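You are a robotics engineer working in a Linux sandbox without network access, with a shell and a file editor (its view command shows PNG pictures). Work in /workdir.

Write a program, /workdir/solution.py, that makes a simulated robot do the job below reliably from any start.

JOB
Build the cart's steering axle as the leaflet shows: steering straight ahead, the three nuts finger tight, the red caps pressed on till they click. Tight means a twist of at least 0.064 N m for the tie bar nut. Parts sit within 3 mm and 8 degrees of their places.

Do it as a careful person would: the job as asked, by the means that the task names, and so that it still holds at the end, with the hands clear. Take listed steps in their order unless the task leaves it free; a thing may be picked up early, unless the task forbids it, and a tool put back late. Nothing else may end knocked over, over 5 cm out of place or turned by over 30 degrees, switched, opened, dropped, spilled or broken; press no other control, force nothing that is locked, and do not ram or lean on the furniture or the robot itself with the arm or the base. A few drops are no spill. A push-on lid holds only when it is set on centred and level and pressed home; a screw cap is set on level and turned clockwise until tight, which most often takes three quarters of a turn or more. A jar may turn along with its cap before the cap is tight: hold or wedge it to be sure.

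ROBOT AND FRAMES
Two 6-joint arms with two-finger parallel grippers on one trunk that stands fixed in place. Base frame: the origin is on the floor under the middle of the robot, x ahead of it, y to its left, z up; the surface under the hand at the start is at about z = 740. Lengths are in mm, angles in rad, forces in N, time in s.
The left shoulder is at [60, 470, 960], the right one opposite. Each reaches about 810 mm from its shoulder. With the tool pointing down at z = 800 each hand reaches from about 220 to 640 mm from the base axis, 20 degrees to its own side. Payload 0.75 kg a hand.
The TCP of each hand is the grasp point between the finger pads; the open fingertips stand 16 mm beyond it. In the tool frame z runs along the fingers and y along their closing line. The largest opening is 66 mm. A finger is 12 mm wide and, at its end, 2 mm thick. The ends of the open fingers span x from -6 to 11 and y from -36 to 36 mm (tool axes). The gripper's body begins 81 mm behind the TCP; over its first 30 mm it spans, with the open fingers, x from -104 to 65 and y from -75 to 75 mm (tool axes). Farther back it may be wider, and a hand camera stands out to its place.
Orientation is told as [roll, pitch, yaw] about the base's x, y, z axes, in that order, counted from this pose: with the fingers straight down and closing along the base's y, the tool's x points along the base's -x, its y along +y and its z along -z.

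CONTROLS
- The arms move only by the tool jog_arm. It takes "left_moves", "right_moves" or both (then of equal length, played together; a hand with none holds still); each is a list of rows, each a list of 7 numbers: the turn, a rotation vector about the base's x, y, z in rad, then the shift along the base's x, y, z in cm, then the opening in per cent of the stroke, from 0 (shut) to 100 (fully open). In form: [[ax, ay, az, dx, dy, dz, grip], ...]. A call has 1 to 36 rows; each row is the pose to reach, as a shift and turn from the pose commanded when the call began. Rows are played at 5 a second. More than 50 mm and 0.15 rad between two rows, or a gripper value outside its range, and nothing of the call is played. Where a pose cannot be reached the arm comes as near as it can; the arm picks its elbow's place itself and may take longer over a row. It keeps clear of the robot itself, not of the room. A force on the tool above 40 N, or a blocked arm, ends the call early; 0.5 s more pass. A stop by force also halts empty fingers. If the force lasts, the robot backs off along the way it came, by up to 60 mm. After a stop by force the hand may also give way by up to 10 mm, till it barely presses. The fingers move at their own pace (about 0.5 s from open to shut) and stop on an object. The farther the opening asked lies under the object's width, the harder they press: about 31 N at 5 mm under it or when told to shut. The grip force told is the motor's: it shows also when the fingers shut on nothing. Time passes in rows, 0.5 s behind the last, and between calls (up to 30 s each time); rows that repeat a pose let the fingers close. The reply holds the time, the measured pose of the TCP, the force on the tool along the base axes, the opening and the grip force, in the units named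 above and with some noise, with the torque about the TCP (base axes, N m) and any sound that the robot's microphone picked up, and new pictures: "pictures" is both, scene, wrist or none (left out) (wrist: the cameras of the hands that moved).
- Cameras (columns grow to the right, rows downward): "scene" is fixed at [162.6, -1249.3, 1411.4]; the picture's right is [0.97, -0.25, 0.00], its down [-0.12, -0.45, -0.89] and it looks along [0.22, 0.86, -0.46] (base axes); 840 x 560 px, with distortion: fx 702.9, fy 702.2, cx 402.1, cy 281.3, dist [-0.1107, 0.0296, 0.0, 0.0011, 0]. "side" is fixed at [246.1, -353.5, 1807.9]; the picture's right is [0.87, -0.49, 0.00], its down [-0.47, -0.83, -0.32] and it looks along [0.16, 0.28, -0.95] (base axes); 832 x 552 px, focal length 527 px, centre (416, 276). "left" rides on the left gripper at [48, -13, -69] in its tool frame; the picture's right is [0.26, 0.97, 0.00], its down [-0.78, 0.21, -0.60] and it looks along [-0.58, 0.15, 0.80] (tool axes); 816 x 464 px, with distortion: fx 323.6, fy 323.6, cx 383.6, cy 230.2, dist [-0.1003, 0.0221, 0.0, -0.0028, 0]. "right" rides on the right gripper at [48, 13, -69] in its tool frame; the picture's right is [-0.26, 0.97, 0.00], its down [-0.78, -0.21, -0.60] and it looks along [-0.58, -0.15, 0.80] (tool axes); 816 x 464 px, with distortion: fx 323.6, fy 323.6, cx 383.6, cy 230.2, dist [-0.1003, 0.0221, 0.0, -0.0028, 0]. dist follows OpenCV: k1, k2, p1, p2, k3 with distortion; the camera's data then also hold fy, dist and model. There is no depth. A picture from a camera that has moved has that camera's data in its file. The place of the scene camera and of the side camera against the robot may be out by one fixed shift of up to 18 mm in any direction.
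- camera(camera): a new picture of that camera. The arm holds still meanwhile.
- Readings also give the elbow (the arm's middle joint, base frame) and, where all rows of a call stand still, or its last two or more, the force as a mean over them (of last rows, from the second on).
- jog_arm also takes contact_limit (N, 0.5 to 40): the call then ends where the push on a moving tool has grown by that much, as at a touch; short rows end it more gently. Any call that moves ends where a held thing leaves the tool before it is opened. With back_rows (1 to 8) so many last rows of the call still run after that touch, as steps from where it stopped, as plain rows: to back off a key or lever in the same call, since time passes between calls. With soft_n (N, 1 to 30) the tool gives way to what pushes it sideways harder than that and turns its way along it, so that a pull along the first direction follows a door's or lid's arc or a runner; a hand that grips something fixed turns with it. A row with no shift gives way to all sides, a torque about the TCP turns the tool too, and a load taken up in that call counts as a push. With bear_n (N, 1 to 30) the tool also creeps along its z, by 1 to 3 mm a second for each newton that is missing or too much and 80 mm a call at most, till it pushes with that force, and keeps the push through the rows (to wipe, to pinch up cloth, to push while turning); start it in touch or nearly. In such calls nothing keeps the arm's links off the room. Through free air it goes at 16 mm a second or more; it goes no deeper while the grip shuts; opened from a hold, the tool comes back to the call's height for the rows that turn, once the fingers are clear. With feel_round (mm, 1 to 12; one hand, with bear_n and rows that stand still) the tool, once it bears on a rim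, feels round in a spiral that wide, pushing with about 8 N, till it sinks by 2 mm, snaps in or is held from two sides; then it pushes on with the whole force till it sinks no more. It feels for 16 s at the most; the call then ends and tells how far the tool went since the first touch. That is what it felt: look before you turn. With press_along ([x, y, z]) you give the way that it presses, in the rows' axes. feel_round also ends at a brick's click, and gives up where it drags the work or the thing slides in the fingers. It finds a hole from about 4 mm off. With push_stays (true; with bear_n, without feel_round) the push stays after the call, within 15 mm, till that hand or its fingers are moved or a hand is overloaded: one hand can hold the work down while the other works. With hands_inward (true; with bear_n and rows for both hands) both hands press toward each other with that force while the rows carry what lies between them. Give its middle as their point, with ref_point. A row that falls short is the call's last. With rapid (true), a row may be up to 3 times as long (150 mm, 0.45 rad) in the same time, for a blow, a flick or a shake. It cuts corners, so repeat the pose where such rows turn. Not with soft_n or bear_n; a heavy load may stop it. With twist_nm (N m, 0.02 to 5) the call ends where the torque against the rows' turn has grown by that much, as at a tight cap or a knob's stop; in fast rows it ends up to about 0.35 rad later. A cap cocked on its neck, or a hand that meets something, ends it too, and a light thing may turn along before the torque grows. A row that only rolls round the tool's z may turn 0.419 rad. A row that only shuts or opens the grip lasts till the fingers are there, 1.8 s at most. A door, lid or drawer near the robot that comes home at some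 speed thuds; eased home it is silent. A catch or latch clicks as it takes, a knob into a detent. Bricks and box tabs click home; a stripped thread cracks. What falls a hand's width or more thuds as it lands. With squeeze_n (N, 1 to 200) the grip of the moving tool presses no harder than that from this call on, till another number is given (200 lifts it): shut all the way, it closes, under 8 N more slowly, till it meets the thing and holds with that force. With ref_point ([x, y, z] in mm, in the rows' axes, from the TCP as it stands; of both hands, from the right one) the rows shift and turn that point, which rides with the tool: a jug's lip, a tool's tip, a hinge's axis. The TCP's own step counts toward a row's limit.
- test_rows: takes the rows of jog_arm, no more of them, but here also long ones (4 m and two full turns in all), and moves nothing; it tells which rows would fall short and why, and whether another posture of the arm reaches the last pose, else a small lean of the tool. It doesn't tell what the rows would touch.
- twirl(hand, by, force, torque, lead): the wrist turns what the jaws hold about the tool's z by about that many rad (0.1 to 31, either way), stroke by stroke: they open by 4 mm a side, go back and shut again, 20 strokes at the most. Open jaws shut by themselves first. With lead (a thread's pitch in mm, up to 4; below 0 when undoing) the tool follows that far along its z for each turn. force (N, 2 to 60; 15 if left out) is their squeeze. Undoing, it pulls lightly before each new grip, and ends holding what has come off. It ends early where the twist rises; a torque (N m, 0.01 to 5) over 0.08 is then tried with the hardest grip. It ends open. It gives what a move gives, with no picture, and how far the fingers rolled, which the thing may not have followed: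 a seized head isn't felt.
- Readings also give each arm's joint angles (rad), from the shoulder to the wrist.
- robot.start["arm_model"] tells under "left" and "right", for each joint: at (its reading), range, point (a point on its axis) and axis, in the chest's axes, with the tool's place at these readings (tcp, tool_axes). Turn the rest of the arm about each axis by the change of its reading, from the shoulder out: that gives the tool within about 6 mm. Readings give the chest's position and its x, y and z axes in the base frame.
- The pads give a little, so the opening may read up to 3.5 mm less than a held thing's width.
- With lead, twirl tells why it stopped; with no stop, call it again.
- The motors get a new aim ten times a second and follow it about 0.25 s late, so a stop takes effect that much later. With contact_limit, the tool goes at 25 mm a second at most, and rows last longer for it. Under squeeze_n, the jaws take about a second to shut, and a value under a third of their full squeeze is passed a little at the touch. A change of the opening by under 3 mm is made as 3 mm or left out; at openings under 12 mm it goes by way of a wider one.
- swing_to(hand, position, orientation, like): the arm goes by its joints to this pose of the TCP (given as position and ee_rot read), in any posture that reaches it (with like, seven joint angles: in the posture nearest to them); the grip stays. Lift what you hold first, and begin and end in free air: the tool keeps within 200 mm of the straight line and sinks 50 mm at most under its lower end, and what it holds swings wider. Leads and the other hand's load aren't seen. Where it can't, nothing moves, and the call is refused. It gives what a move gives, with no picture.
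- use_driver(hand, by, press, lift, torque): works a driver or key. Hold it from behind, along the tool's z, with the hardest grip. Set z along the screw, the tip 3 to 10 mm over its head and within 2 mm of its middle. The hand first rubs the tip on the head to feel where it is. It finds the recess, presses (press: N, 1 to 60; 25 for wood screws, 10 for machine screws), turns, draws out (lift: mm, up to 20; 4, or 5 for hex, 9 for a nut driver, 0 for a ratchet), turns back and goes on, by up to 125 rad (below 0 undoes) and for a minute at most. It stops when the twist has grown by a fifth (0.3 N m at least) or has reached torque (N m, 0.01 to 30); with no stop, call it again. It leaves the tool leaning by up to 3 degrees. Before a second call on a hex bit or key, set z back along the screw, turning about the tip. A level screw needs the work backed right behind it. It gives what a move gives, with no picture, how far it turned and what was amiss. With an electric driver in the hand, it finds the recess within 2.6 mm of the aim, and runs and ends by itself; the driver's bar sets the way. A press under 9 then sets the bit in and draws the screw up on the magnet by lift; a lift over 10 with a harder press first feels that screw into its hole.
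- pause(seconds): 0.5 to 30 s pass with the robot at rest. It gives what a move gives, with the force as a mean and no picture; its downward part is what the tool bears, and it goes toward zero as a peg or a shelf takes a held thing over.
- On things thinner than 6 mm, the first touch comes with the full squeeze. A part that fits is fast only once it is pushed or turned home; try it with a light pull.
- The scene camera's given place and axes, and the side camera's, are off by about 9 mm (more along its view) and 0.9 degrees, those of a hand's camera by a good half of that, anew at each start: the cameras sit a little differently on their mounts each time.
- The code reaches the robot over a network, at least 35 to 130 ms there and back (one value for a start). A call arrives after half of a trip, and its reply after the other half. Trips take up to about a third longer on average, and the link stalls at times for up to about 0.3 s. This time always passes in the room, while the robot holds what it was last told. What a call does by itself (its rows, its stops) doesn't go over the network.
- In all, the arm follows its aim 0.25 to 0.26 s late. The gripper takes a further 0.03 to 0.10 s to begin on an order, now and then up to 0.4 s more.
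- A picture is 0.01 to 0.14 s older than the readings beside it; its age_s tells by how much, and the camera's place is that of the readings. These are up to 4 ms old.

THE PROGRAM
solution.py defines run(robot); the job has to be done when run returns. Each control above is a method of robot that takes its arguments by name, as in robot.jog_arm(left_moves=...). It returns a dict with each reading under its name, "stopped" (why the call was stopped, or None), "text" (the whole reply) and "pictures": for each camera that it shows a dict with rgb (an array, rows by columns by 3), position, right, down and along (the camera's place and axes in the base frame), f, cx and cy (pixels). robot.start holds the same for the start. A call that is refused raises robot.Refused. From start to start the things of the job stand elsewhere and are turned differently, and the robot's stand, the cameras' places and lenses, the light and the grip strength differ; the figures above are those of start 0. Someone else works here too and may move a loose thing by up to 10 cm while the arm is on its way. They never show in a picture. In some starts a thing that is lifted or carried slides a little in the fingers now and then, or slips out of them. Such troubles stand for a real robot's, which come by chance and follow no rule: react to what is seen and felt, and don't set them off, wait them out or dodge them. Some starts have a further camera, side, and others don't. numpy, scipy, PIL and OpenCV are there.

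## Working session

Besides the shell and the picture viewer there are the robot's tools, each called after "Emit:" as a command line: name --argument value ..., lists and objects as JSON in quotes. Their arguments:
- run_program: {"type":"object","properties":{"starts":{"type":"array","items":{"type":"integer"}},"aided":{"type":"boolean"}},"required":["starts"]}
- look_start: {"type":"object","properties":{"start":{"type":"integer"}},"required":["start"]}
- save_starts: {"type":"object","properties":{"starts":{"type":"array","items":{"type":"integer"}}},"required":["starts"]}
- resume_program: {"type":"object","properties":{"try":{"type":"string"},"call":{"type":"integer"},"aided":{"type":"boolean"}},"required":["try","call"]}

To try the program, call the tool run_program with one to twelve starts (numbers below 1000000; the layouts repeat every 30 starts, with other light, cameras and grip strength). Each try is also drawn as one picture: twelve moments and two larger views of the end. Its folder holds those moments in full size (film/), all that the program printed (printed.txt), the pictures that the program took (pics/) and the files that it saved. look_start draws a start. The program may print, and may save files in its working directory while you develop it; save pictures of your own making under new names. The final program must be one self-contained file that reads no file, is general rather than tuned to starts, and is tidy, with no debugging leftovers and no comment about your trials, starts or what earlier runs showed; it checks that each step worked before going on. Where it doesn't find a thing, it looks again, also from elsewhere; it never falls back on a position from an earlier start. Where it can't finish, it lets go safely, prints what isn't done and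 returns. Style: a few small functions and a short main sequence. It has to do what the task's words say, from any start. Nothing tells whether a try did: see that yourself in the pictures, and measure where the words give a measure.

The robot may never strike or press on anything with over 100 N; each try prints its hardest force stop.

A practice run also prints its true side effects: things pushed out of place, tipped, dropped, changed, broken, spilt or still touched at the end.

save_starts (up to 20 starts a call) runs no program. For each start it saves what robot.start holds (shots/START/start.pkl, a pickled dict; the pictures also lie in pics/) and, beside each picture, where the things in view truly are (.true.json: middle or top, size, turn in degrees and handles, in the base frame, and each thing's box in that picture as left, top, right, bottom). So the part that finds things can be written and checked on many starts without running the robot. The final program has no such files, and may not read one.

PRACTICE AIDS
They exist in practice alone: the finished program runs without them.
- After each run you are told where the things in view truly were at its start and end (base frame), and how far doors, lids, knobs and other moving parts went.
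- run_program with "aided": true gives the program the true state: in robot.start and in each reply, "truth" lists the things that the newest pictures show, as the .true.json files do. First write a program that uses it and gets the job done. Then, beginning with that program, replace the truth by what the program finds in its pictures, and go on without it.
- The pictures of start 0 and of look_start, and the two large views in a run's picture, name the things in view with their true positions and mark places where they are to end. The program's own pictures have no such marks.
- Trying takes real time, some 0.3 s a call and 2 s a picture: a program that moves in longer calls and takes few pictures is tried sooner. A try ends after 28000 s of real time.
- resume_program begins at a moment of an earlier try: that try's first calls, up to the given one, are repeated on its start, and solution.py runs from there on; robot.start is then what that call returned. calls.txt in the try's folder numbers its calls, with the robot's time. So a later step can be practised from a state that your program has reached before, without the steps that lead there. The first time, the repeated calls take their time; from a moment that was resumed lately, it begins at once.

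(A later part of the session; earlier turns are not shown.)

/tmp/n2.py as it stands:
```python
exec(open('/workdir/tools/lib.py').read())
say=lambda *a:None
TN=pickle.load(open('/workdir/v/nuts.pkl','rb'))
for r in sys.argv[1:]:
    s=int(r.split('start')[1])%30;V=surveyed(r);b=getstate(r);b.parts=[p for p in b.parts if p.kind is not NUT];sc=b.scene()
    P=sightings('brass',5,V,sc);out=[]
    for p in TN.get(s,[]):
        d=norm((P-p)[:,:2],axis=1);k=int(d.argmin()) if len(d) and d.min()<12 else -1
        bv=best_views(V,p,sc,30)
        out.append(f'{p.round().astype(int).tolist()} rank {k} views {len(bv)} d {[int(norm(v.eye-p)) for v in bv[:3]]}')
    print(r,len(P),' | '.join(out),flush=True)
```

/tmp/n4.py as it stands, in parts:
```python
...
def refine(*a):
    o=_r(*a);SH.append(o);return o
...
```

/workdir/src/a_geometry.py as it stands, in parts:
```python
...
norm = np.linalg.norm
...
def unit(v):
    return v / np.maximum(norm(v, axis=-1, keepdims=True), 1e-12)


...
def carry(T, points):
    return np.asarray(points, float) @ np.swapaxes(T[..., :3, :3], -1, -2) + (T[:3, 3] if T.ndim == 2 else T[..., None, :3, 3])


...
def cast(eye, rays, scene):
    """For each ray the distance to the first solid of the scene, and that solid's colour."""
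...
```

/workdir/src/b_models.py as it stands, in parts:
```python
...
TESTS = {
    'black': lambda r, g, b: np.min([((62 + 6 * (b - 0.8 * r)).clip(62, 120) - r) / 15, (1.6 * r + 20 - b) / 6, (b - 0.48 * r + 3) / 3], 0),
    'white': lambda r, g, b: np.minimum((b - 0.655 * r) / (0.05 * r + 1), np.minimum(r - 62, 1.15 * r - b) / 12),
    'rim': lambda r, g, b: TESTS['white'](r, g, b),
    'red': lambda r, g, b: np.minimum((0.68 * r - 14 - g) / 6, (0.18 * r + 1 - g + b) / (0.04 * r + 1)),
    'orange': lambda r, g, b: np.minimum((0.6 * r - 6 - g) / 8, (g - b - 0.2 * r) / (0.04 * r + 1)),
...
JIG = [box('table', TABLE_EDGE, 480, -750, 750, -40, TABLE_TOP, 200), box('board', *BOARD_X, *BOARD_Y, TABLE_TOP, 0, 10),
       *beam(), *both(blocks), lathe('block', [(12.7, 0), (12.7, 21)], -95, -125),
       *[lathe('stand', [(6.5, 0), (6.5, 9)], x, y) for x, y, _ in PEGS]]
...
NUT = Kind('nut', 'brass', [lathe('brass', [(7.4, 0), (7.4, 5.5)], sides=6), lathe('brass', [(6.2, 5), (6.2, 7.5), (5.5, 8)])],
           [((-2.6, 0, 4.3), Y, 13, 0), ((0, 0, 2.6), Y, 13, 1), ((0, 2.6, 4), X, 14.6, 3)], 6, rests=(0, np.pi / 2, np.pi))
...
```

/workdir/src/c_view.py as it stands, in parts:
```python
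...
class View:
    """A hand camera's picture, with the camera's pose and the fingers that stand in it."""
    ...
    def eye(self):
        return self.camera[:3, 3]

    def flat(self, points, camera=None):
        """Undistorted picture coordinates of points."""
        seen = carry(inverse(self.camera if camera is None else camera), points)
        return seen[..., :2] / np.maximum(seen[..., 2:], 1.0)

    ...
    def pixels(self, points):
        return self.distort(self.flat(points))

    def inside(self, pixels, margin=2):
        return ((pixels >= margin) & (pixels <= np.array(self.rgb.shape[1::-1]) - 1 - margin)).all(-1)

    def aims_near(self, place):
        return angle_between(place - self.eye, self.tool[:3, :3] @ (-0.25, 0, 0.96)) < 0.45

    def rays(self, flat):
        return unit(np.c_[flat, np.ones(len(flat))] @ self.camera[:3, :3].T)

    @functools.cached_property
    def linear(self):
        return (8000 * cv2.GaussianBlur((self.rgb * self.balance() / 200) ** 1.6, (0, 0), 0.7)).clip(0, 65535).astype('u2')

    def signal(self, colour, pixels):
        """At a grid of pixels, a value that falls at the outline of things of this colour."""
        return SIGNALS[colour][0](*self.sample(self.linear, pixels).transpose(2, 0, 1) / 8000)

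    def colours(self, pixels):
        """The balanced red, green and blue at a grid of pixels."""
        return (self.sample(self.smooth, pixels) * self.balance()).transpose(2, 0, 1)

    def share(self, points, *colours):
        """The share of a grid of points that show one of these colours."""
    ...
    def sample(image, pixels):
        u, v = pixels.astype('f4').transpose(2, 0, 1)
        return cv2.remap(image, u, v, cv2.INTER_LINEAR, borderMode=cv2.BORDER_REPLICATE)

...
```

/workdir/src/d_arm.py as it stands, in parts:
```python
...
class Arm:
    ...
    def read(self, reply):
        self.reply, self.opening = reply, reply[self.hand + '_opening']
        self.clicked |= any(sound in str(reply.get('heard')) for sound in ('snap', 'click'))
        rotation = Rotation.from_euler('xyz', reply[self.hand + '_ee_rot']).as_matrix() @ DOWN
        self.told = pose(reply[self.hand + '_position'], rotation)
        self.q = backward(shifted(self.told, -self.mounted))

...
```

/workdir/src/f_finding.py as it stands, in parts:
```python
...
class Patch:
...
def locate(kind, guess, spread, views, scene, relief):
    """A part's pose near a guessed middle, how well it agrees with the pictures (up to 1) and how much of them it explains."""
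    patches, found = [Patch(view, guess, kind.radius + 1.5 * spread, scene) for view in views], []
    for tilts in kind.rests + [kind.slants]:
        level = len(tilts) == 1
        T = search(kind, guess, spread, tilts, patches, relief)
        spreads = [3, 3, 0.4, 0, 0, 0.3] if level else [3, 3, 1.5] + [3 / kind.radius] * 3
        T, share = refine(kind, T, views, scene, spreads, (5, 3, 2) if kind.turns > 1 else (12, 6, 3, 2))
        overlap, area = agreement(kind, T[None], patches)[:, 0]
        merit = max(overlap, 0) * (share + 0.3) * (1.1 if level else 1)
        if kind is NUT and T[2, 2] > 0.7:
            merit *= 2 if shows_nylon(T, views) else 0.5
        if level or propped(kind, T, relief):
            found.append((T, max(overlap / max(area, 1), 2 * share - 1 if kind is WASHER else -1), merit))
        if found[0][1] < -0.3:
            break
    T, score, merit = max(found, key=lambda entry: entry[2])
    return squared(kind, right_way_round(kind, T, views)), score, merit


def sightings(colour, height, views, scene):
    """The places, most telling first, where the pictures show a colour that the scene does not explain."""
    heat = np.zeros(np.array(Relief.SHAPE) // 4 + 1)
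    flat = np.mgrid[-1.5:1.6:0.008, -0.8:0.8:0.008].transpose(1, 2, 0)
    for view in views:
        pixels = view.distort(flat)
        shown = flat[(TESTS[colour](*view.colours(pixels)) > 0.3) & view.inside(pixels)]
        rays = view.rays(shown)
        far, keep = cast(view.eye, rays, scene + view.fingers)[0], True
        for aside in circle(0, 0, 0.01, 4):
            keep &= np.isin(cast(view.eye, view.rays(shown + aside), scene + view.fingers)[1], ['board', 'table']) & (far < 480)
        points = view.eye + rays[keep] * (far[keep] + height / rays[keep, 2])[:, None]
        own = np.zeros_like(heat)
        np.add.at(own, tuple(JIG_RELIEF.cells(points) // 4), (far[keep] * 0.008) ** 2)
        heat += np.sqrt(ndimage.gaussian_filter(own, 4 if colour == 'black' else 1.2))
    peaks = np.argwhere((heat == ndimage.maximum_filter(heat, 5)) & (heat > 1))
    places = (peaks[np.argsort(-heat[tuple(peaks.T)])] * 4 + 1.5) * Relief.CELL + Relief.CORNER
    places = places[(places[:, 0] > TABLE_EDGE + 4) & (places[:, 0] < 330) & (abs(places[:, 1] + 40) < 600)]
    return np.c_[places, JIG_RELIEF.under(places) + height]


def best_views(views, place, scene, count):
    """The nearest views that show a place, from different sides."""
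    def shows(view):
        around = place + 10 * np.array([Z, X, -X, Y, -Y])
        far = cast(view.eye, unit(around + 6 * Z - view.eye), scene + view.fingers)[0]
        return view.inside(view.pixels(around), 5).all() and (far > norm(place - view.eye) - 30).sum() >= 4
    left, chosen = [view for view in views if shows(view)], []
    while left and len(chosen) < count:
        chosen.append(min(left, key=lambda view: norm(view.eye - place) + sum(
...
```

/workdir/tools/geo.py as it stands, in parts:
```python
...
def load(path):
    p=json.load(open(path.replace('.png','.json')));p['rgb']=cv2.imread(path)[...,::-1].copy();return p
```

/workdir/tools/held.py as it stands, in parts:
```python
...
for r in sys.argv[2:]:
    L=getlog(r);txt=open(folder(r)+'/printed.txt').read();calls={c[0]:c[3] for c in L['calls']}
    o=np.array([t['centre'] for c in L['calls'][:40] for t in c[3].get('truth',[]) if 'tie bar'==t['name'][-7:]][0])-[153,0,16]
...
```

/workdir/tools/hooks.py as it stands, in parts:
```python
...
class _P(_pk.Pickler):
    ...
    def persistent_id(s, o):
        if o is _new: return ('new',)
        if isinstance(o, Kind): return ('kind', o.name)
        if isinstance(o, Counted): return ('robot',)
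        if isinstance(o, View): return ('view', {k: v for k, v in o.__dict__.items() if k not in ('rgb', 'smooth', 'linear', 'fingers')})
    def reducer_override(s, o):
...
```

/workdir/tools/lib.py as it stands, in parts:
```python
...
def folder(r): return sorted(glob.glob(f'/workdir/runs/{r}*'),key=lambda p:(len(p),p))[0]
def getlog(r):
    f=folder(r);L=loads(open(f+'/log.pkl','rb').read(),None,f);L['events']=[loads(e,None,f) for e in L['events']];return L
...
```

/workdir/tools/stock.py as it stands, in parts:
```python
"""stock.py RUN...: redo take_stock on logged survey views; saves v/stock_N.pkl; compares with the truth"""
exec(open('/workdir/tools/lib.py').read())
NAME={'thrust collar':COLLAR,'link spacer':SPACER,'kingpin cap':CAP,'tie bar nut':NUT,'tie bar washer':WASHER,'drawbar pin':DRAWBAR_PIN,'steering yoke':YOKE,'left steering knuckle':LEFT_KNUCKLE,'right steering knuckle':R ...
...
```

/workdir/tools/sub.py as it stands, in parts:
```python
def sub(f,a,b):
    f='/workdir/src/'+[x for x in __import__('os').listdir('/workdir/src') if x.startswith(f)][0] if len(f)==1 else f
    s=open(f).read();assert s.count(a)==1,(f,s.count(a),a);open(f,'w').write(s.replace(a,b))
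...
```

```bash
cd /workdir; cat > /tmp/n5.py <<'E'
exec(open('/workdir/tools/lib.py').read())
import re
say=lambda *a:None
def gloss(v):
    g=np.log(v.smooth[...,1].astype('f4')+12)
    return np.sqrt(cv2.cornerMinEigenVal(g,7,ksize=3).clip(0))
out=[]
for r in sys.argv[2:]:
    txt=open(folder(r)+'/printed.txt').read().split('\n')
    for e in getlog(r)['events']:
        if e[1]=='examine' and e[2].turns>1:
            c,tag,kind,T,views,parts,i=e;scene=[(JIG,np.eye(4))]+[(p.kind.solids,p.pose) for j,p in enumerate(parts) if j!=i]
            k=[j for j,l in enumerate(txt) if l.startswith(f'[{c} ') and 'examine '+kind.name in l][0];score=float(txt[k].split(kind.name)[1].split()[0])
            share=refine(kind,T,views,scene,[.3,.3,.3,0,0,0.05],(2,))[1]
            g=[float(np.percentile(View.sample(gloss(v)[...,None].repeat(3,2),v.pixels(carry(T,kind.middle)+np.mgrid[-4:5:1,-4:5:1,0:1].reshape(3,-1).T)[None])[...,0],50)) for v in views] if kind is NUT else []
            out.append((r,c,kind.name,carry(T,kind.middle).round(),score,share,g,txt[k+1][:50]))
pickle.dump(out,open(sys.argv[1],'wb'))
E
(python3 /tmp/n5.py /tmp/o1.pkl 028_start30 028_start33 028_start38 028_start42 028_start44 028_start47 027_start11 027_start15 027_start18 027_start21 &  python3 /tmp/n5.py /tmp/o2.pkl 028_start49 028_start55 028_start57 028_start58 027_start2 027_start3 027_start9 027_start29 027_start23 027_start24; wait) 2>&1 | tail -5; python3 - <<'E'
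import pickle,numpy as np
o=pickle.load(open('/tmp/o1.pkl','rb'))+pickle.load(open('/tmp/o2.pkl','rb'))
for k in sorted({x[2] for x in o}):
    t=[x for x in o if x[2]==k and x[4]>0.6];print(k,len(t),'share of good',np.percentile([x[5] for x in t],[0,3,10,50]).round(2))
for x in sorted([x for x in o if 0<=x[4]<=0.6 and x[2]!='washer'],key=lambda x:(x[2],-x[5]))[:75]: print(x[0][2:],x[1],x[2],x[3],x[4],round(x[5],2),np.round(x[6],3),x[7][10:44])
print([np.round(x[6],3).tolist() for x in o if x[2]=='nut' and x[4]>.6][:14])
E
```

```text
drawbar pin 26 share of good [0.29 0.3  0.51 0.84]
nut 140 share of good [0.   0.   0.17 0.65]
red cap 134 share of good [0.25 0.37 0.45 0.72]
spacer 129 share of good [0.35 0.48 0.52 0.66]
thrust collar 103 share of good [0.13 0.16 0.23 0.53]
washer 92 share of good [0.52 0.54 0.6  0.76]
7_start9 990 drawbar pin [-84. -41.   8.] 0.52 0.61 [] ] plan left 13.0 False [-100.    -
7_start9 1003 drawbar pin [-72. -67.  22.] 0.0 0.0 [] s] MARK drawbar pin
7_start21 52 nut [ -76. -341.    4.] 0.59 0.74 [0.04  0.068] MARK thrust collar
7_start3 40 nut [-127. -439.   -8.] 0.6 0.67 [0.037 0.068] MARK thrust collar
7_start23 46 nut [ -32. -479.   -8.] 0.53 0.61 [0.037 0.073] MARK thrust collar
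7_start23 543 nut [ 177. -235.    4.] 0.55 0.5 [0.048 0.051] ] plan right 50.0 True [52.65 79.7
8_start49 1142 nut [39. 12.  7.] 0.05 0.45 [0.04  0.026] in, as no hand can take the nut.
8_start30 847 nut [54. 51.  7.] 0.27 0.36 [0.014 0.013] in, as no hand can take the nut.
8_start49 934 nut [35. 29.  7.] 0.19 0.31 [0.028 0.018] ] identify nut [192. 322.] [193. 3
8_start30 871 nut [43. 10.  7.] 0.52 0.3 [0.015 0.014] in, as no hand can take the nut.
8_start30 851 nut [ 32. 118.   4.] 0.39 0.3 [0.015 0.017] in, as no hand can take the nut.
8_start30 819 nut [ 56. -33.   4.] 0.17 0.26 [0.011 0.012] in, as no hand can take the nut.
7_start11 1683 nut [ 60. -79.   7.] 0.02 0.26 [0.02  0.022] s] identify nut [ 132. -116.] [ 15
8_start33 574 nut [161. -71.   7.] 0.27 0.19 [0.017 0.012] ] plan right 20.2 False [ 105.  -1
8_start49 919 nut [48. 64.  4.] 0.53 0.17 [0.048 0.01 ] in, as no hand can take the nut.
7_start11 1632 nut [ 29. -54.  55.] 0.0 0.1 [0.019 0.029 0.035] in, as the nut is not in its seat.
8_start30 860 nut [55. 82.  4.] 0.0 0.0 [0.081 0.02 ] ] identify nut [180. 418.] [192. 3
8_start49 1006 nut [ 30. -12.   4.] 0.0 0.0 [0.038 0.031] in, as no hand can take the nut.
8_start49 1036 nut [47. 59.  4.] -0.0 0.0 [0.046 0.046] s] identify nut [42. 34.] [62. 49.
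8_start49 1110 nut [49. 32.  4.] 0.0 0.0 [0.031 0.024] in, as no hand can take the nut.
8_start44 293 red cap [-99.  63.   7.] 0.5 0.96 []  MARK red cap
7_start21 41 spacer [-110.  315.    5.] 0.6 0.84 [] examine spacer 0.74 [-68.09  10.99
7_start9 47 spacer [-102.  457.   -7.] 0.6 0.81 [] examine spacer 0.73 [-113.65   20.
7_start23 318 spacer [-116.  274.    5.] 0.58 0.75 []  plan left 2.9 False [-100.  -40. 
8_start47 284 spacer [ 96. 400.   5.] 0.48 0.75 []  plan left 2.7 False [-100.   40. 
8_start30 417 spacer [105. 281.   5.] 0.5 0.74 []  MARK spacer
7_start9 418 spacer [-102.  458.   -7.] 0.58 0.71 []  plan left 2.7 False [-100.   40. 
8_start47 334 spacer [-65. 338.   5.] 0.58 0.71 []  plan left 2.7 False [-100.   40. 
7_start29 422 spacer [-70.   1.   5.] 0.49 0.7 []  MARK spacer
8_start42 295 spacer [ 25. 418.   5.] 0.48 0.63 []  plan left 3.1 False [-100.  -40. 
7_start9 469 spacer [ 30. 231.   5.] 0.53 0.63 [] ] plan left 0.3 True [ 51.36 201.3
8_start30 357 spacer [-67. 177.   5.] 0.58 0.62 []  plan left 2.6 False [-100.   40. 
8_start44 429 spacer [104.  58.   5.] 0.54 0.6 []  plan left 4.4 True [ 53.47 199.51
8_start42 308 spacer [-98. -38.   5.] 0.55 0.58 []  MARK spacer
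7_start3 545 spacer [-67.  78.   5.] 0.14 0.58 [] ] plan right 2.2 True [79.66  7.42
8_start38 394 spacer [-169.  235.   -4.] 0.41 0.56 []  plan left 9.9 False [-70.13 280.5
8_start55 387 spacer [-100.   39.    5.] 0.57 0.53 []  MARK spacer
7_start3 633 spacer [-127.  432.   -4.] 0.44 0.51 [] ] plan left 12.4 False [-70.95 361
8_start58 116 thrust collar [-70. 363.   4.] 0.39 0.64 []  plan left 0.3 True [ -0.  140.   
7_start3 55 thrust collar [-41. 331.   4.] 0.54 0.61 [] plan left 3.1 False [-100.    80. 
7_start11 117 thrust collar [-73. 162.   4.] 0.49 0.6 []  plan left 1.5 True [-0.  -0.  24.
8_start49 177 thrust collar [-75. 337.   4.] 0.27 0.58 []  plan left 0.3 True [  0.  140.   
8_start44 101 thrust collar [-77. 343.   4.] 0.52 0.53 []  plan left 0.3 True [ -0.  140.   
8_start57 88 thrust collar [ 36. 364.   4.] 0.53 0.52 [] plan left 0.3 True [ -0.  140.   2
8_start47 43 thrust collar [ 10. 354.   4.] 0.51 0.52 [] plan left 2.7 False [-100.    40. 
7_start3 66 thrust collar [-97.  79.   4.] 0.3 0.5 [] MARK thrust collar
8_start57 61 thrust collar [-97. 325.   4.] 0.44 0.43 [] plan left 3.2 True [-0.   0.  24.7
8_start58 101 thrust collar [-145.  104.    0.] 0.33 0.3 []  plan left 11.8 False [-70.66 362.
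7_start2 107 thrust collar [ 10. 432.   0.] 0.31 0.28 []  plan left 9.8 False [ 75.92 360.9
7_start3 43 thrust collar [-43. 415.  12.] 0.49 0.15 [] plan left 6.0 False [-72.33 -39.43
7_start21 184 thrust collar [ 232. -107.   -0.] 0.59 0.12 [] in, as no hand can take the thrust
7_start18 77 thrust collar [-23. 429.   8.] 0.26 0.1 [] plan left 6.0 True [ -0.  140.   2
[[0.066, 0.095], [0.069], [0.065, 0.097], [0.073, 0.066], [0.077, 0.112], [0.066, 0.072], [0.067], [0.049, 0.069], [0.066, 0.075], [0.07, 0.053], [0.065, 0.096], [0.078], [0.061, 0.091], [0.089, 0.103]]
```

```bash
cd /workdir; cat tools/sub.py; cat > /tmp/e1.py <<'E'
exec(open('/workdir/tools/sub.py').read())
sub('c','''    def signal(self, colour, pixels):''','''    @functools.cached_property
    def glitter(self):
        """How much the brightness changes in all directions round each pixel, as on polished metal but not along a shadow."""
        return np.sqrt(cv2.cornerMinEigenVal(np.log(self.smooth[..., 1] + np.float32(12)), 7).clip(0))

    def signal(self, colour, pixels):''')
sub('c','''    def aims_near(self, place):''','''    def shows(self, points, scene):
        """Which of these points lie well within the picture, with nothing far in front of them."""
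        far = cast(self.eye, unit(points - self.eye), scene + self.fingers)[0]
        return self.inside(self.pixels(points), 5) & (norm(self.flat(points), axis=1) < 1.6) & (far > norm(points - self.eye, axis=1) - 24)

    def aims_near(self, place):''')
sub('f','''    def shows(view):
        around = place + 10 * np.array([Z, X, -X, Y, -Y])
        far = cast(view.eye, unit(around + 6 * Z - view.eye), scene + view.fingers)[0]
        return view.inside(view.pixels(around), 5).all() and (far > norm(place - view.eye) - 30).sum() >= 4
    left, chosen = [view for view in views if shows(view)], []
''','''    around = place + 6 * Z + 10 * np.array([Z, X, -X, Y, -Y])
    left, chosen = [view for view in views if view.shows(around, scene).sum() >= 4], []
''')
sub('f','''    T, score, merit = max(found, key=lambda entry: entry[2])
''','''    T, score, merit = max(found, key=lambda entry: entry[2])
    if kind is NUT:
        spot = carry(T, kind.middle) + np.mgrid[-4:5, -4:5, 0:1].T[0]
        score = min(score, 25 * np.mean([np.median(view.sample(view.glitter, view.pixels(spot))) for view in views]) - 0.6)
''')
sub('f','''        shown = flat[(TESTS[colour](*view.colours(pixels)) > 0.3) & view.inside(pixels)]
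''','''        margins = TESTS[colour](*view.colours(pixels))
        if colour == 'brass':
            margins = np.where(view.sample(view.glitter, pixels) > 0.045, margins + 0.5, 0)
        shown = flat[(margins > 0.3) & view.inside(pixels)]
''')
E
python3 /tmp/e1.py; sed -i "s/('rgb', 'smooth', 'linear', 'fingers')/('rgb', 'smooth', 'linear', 'fingers', 'glitter')/" tools/hooks.py; python3 - <<'E'
import pickle,numpy as np
T=pickle.load(open('/workdir/v/nuts.pkl','rb'))
for s,ps in {21:[(-91,-470,-8),(12,-478,-8),(-76,-341,4)],23:[(177,-234,4),(56,-465,-8)],24:[(-97,-425,-5)],18:[(-84,-434,-8)]}.items(): T.setdefault(s,[]).extend(np.array(ps,float))
pickle.dump(T,open('/workdir/v/nuts.pkl','wb'))
E
python3 /tmp/n2.py $(cd runs; ls -d 028_start* 027_start*) 2>&1 | sed -E 's/ views [0-9]+ d \[[^]]*\]//g' | cut -c1-230
```

```text
def sub(f,a,b):
    f='/workdir/src/'+[x for x in __import__('os').listdir('/workdir/src') if x.startswith(f)][0] if len(f)==1 else f
    s=open(f).read();assert s.count(a)==1,(f,s.count(a),a);open(f,'w').write(s.replace(a,b))
def cut(f,a,b,new):
    f='/workdir/src/'+[x for x in __import__('os').listdir('/workdir/src') if x.startswith(f)][0] if len(f)==1 else f
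    s=open(f).read();assert s.count(a)==1,(f,s.count(a),a);i=s.index(a);j=s.index(b,i+1) if b else len(s);open(f,'w').write(s[:i]+new+s[j:])
027_start11 22 [156, -289, 4] rank 0 | [106, -358, 4] rank 1 | [65, -393, 4] rank 2
027_start15 27 [58, -291, 4] rank 0 | [14, -304, 4] rank 1 | [-133, -309, 4] rank 4
027_start16 17 [168, -242, 4] rank 1 | [124, -284, 4] rank 0 | [198, -324, -8] rank 2
027_start18 31 [76, -280, 4] rank 0 | [142, -241, 4] rank 1 | [-84, -434, -8] rank 11
027_start2 24 [10, -247, 4] rank 0 | [181, -325, 4] rank -1 | [-76, -318, 4] rank 1
027_start20 22 
027_start21 23 [-91, -470, -8] rank 6 | [12, -478, -8] rank 2 | [-76, -341, 4] rank 0
027_start23 23 [-33, -479, -8] rank 8 | [177, -234, 4] rank 0 | [56, -465, -8] rank 3
027_start24 22 [-85, -337, 4] rank 0 | [9, -303, 4] rank 1 | [-97, -425, -5] rank 3
027_start29 21 [133, -440, -8] rank 2 | [-79, -289, 4] rank 0 | [83, -304, 4] rank 1
027_start3 22 [-127, -439, -8] rank 7 | [74, -308, 4] rank 1 | [11, -281, 4] rank 0
027_start9 29 [-132, -235, 4] rank 0 | [2, -437, -8] rank 5 | [-70, -486, -8] rank 9
028_start30 23 [17, -505, -8] rank 12 | [6, -322, 4] rank 0 | [-18, -493, -8] rank 10
028_start33 20 [-127, -439, -8] rank 12 | [74, -308, 4] rank 1 | [11, -281, 4] rank 0
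028_start36 15 
028_start38 19 [-10, -335, 4] rank 1 | [-116, -473, -8] rank 6 | [143, -243, 4] rank 0
028_start40 11 
028_start42 20 [-83, -260, 4] rank 1 | [166, -288, 4] rank 0 | [168, -445, -8] rank 2
028_start44 19 [-75, -313, 4] rank 0 | [-1, -250, 4] rank 1 | [-88, -440, -8] rank 3
028_start47 22 [19, -371, 4] rank 0 | [148, -450, -8] rank 4 | [-2, -267, 4] rank 1
028_start49 24 [-103, -431, -8] rank 7 | [195, -295, -8] rank 0 | [-122, -505, -8] rank 21
028_start55 17 [-95, -409, 4] rank 3 | [174, -357, 4] rank 1 | [12, -231, 4] rank 0
028_start57 21 [26, -389, 4] rank 2 | [52, -291, 4] rank 0 | [23, -322, 4] rank 1
028_start58 22 [-3, -282, 4] rank 3 | [-6, -356, 4] rank 0 | [179, -330, 4] rank 1
```

```bash
cd /workdir; ls; wc -l src/*
```

```text
bak
pics
runs
shots
solution.py
src
start0
tools
v
   177 src/a_geometry.py
   188 src/b_models.py
   155 src/c_view.py
   214 src/d_arm.py
    49 src/e_calibration.py
   428 src/f_finding.py
    89 src/g_moving.py
   221 src/h_planning.py
   416 src/i_actions.py
   175 src/j_fastening.py
   129 src/k_main.py
  2241 total
```

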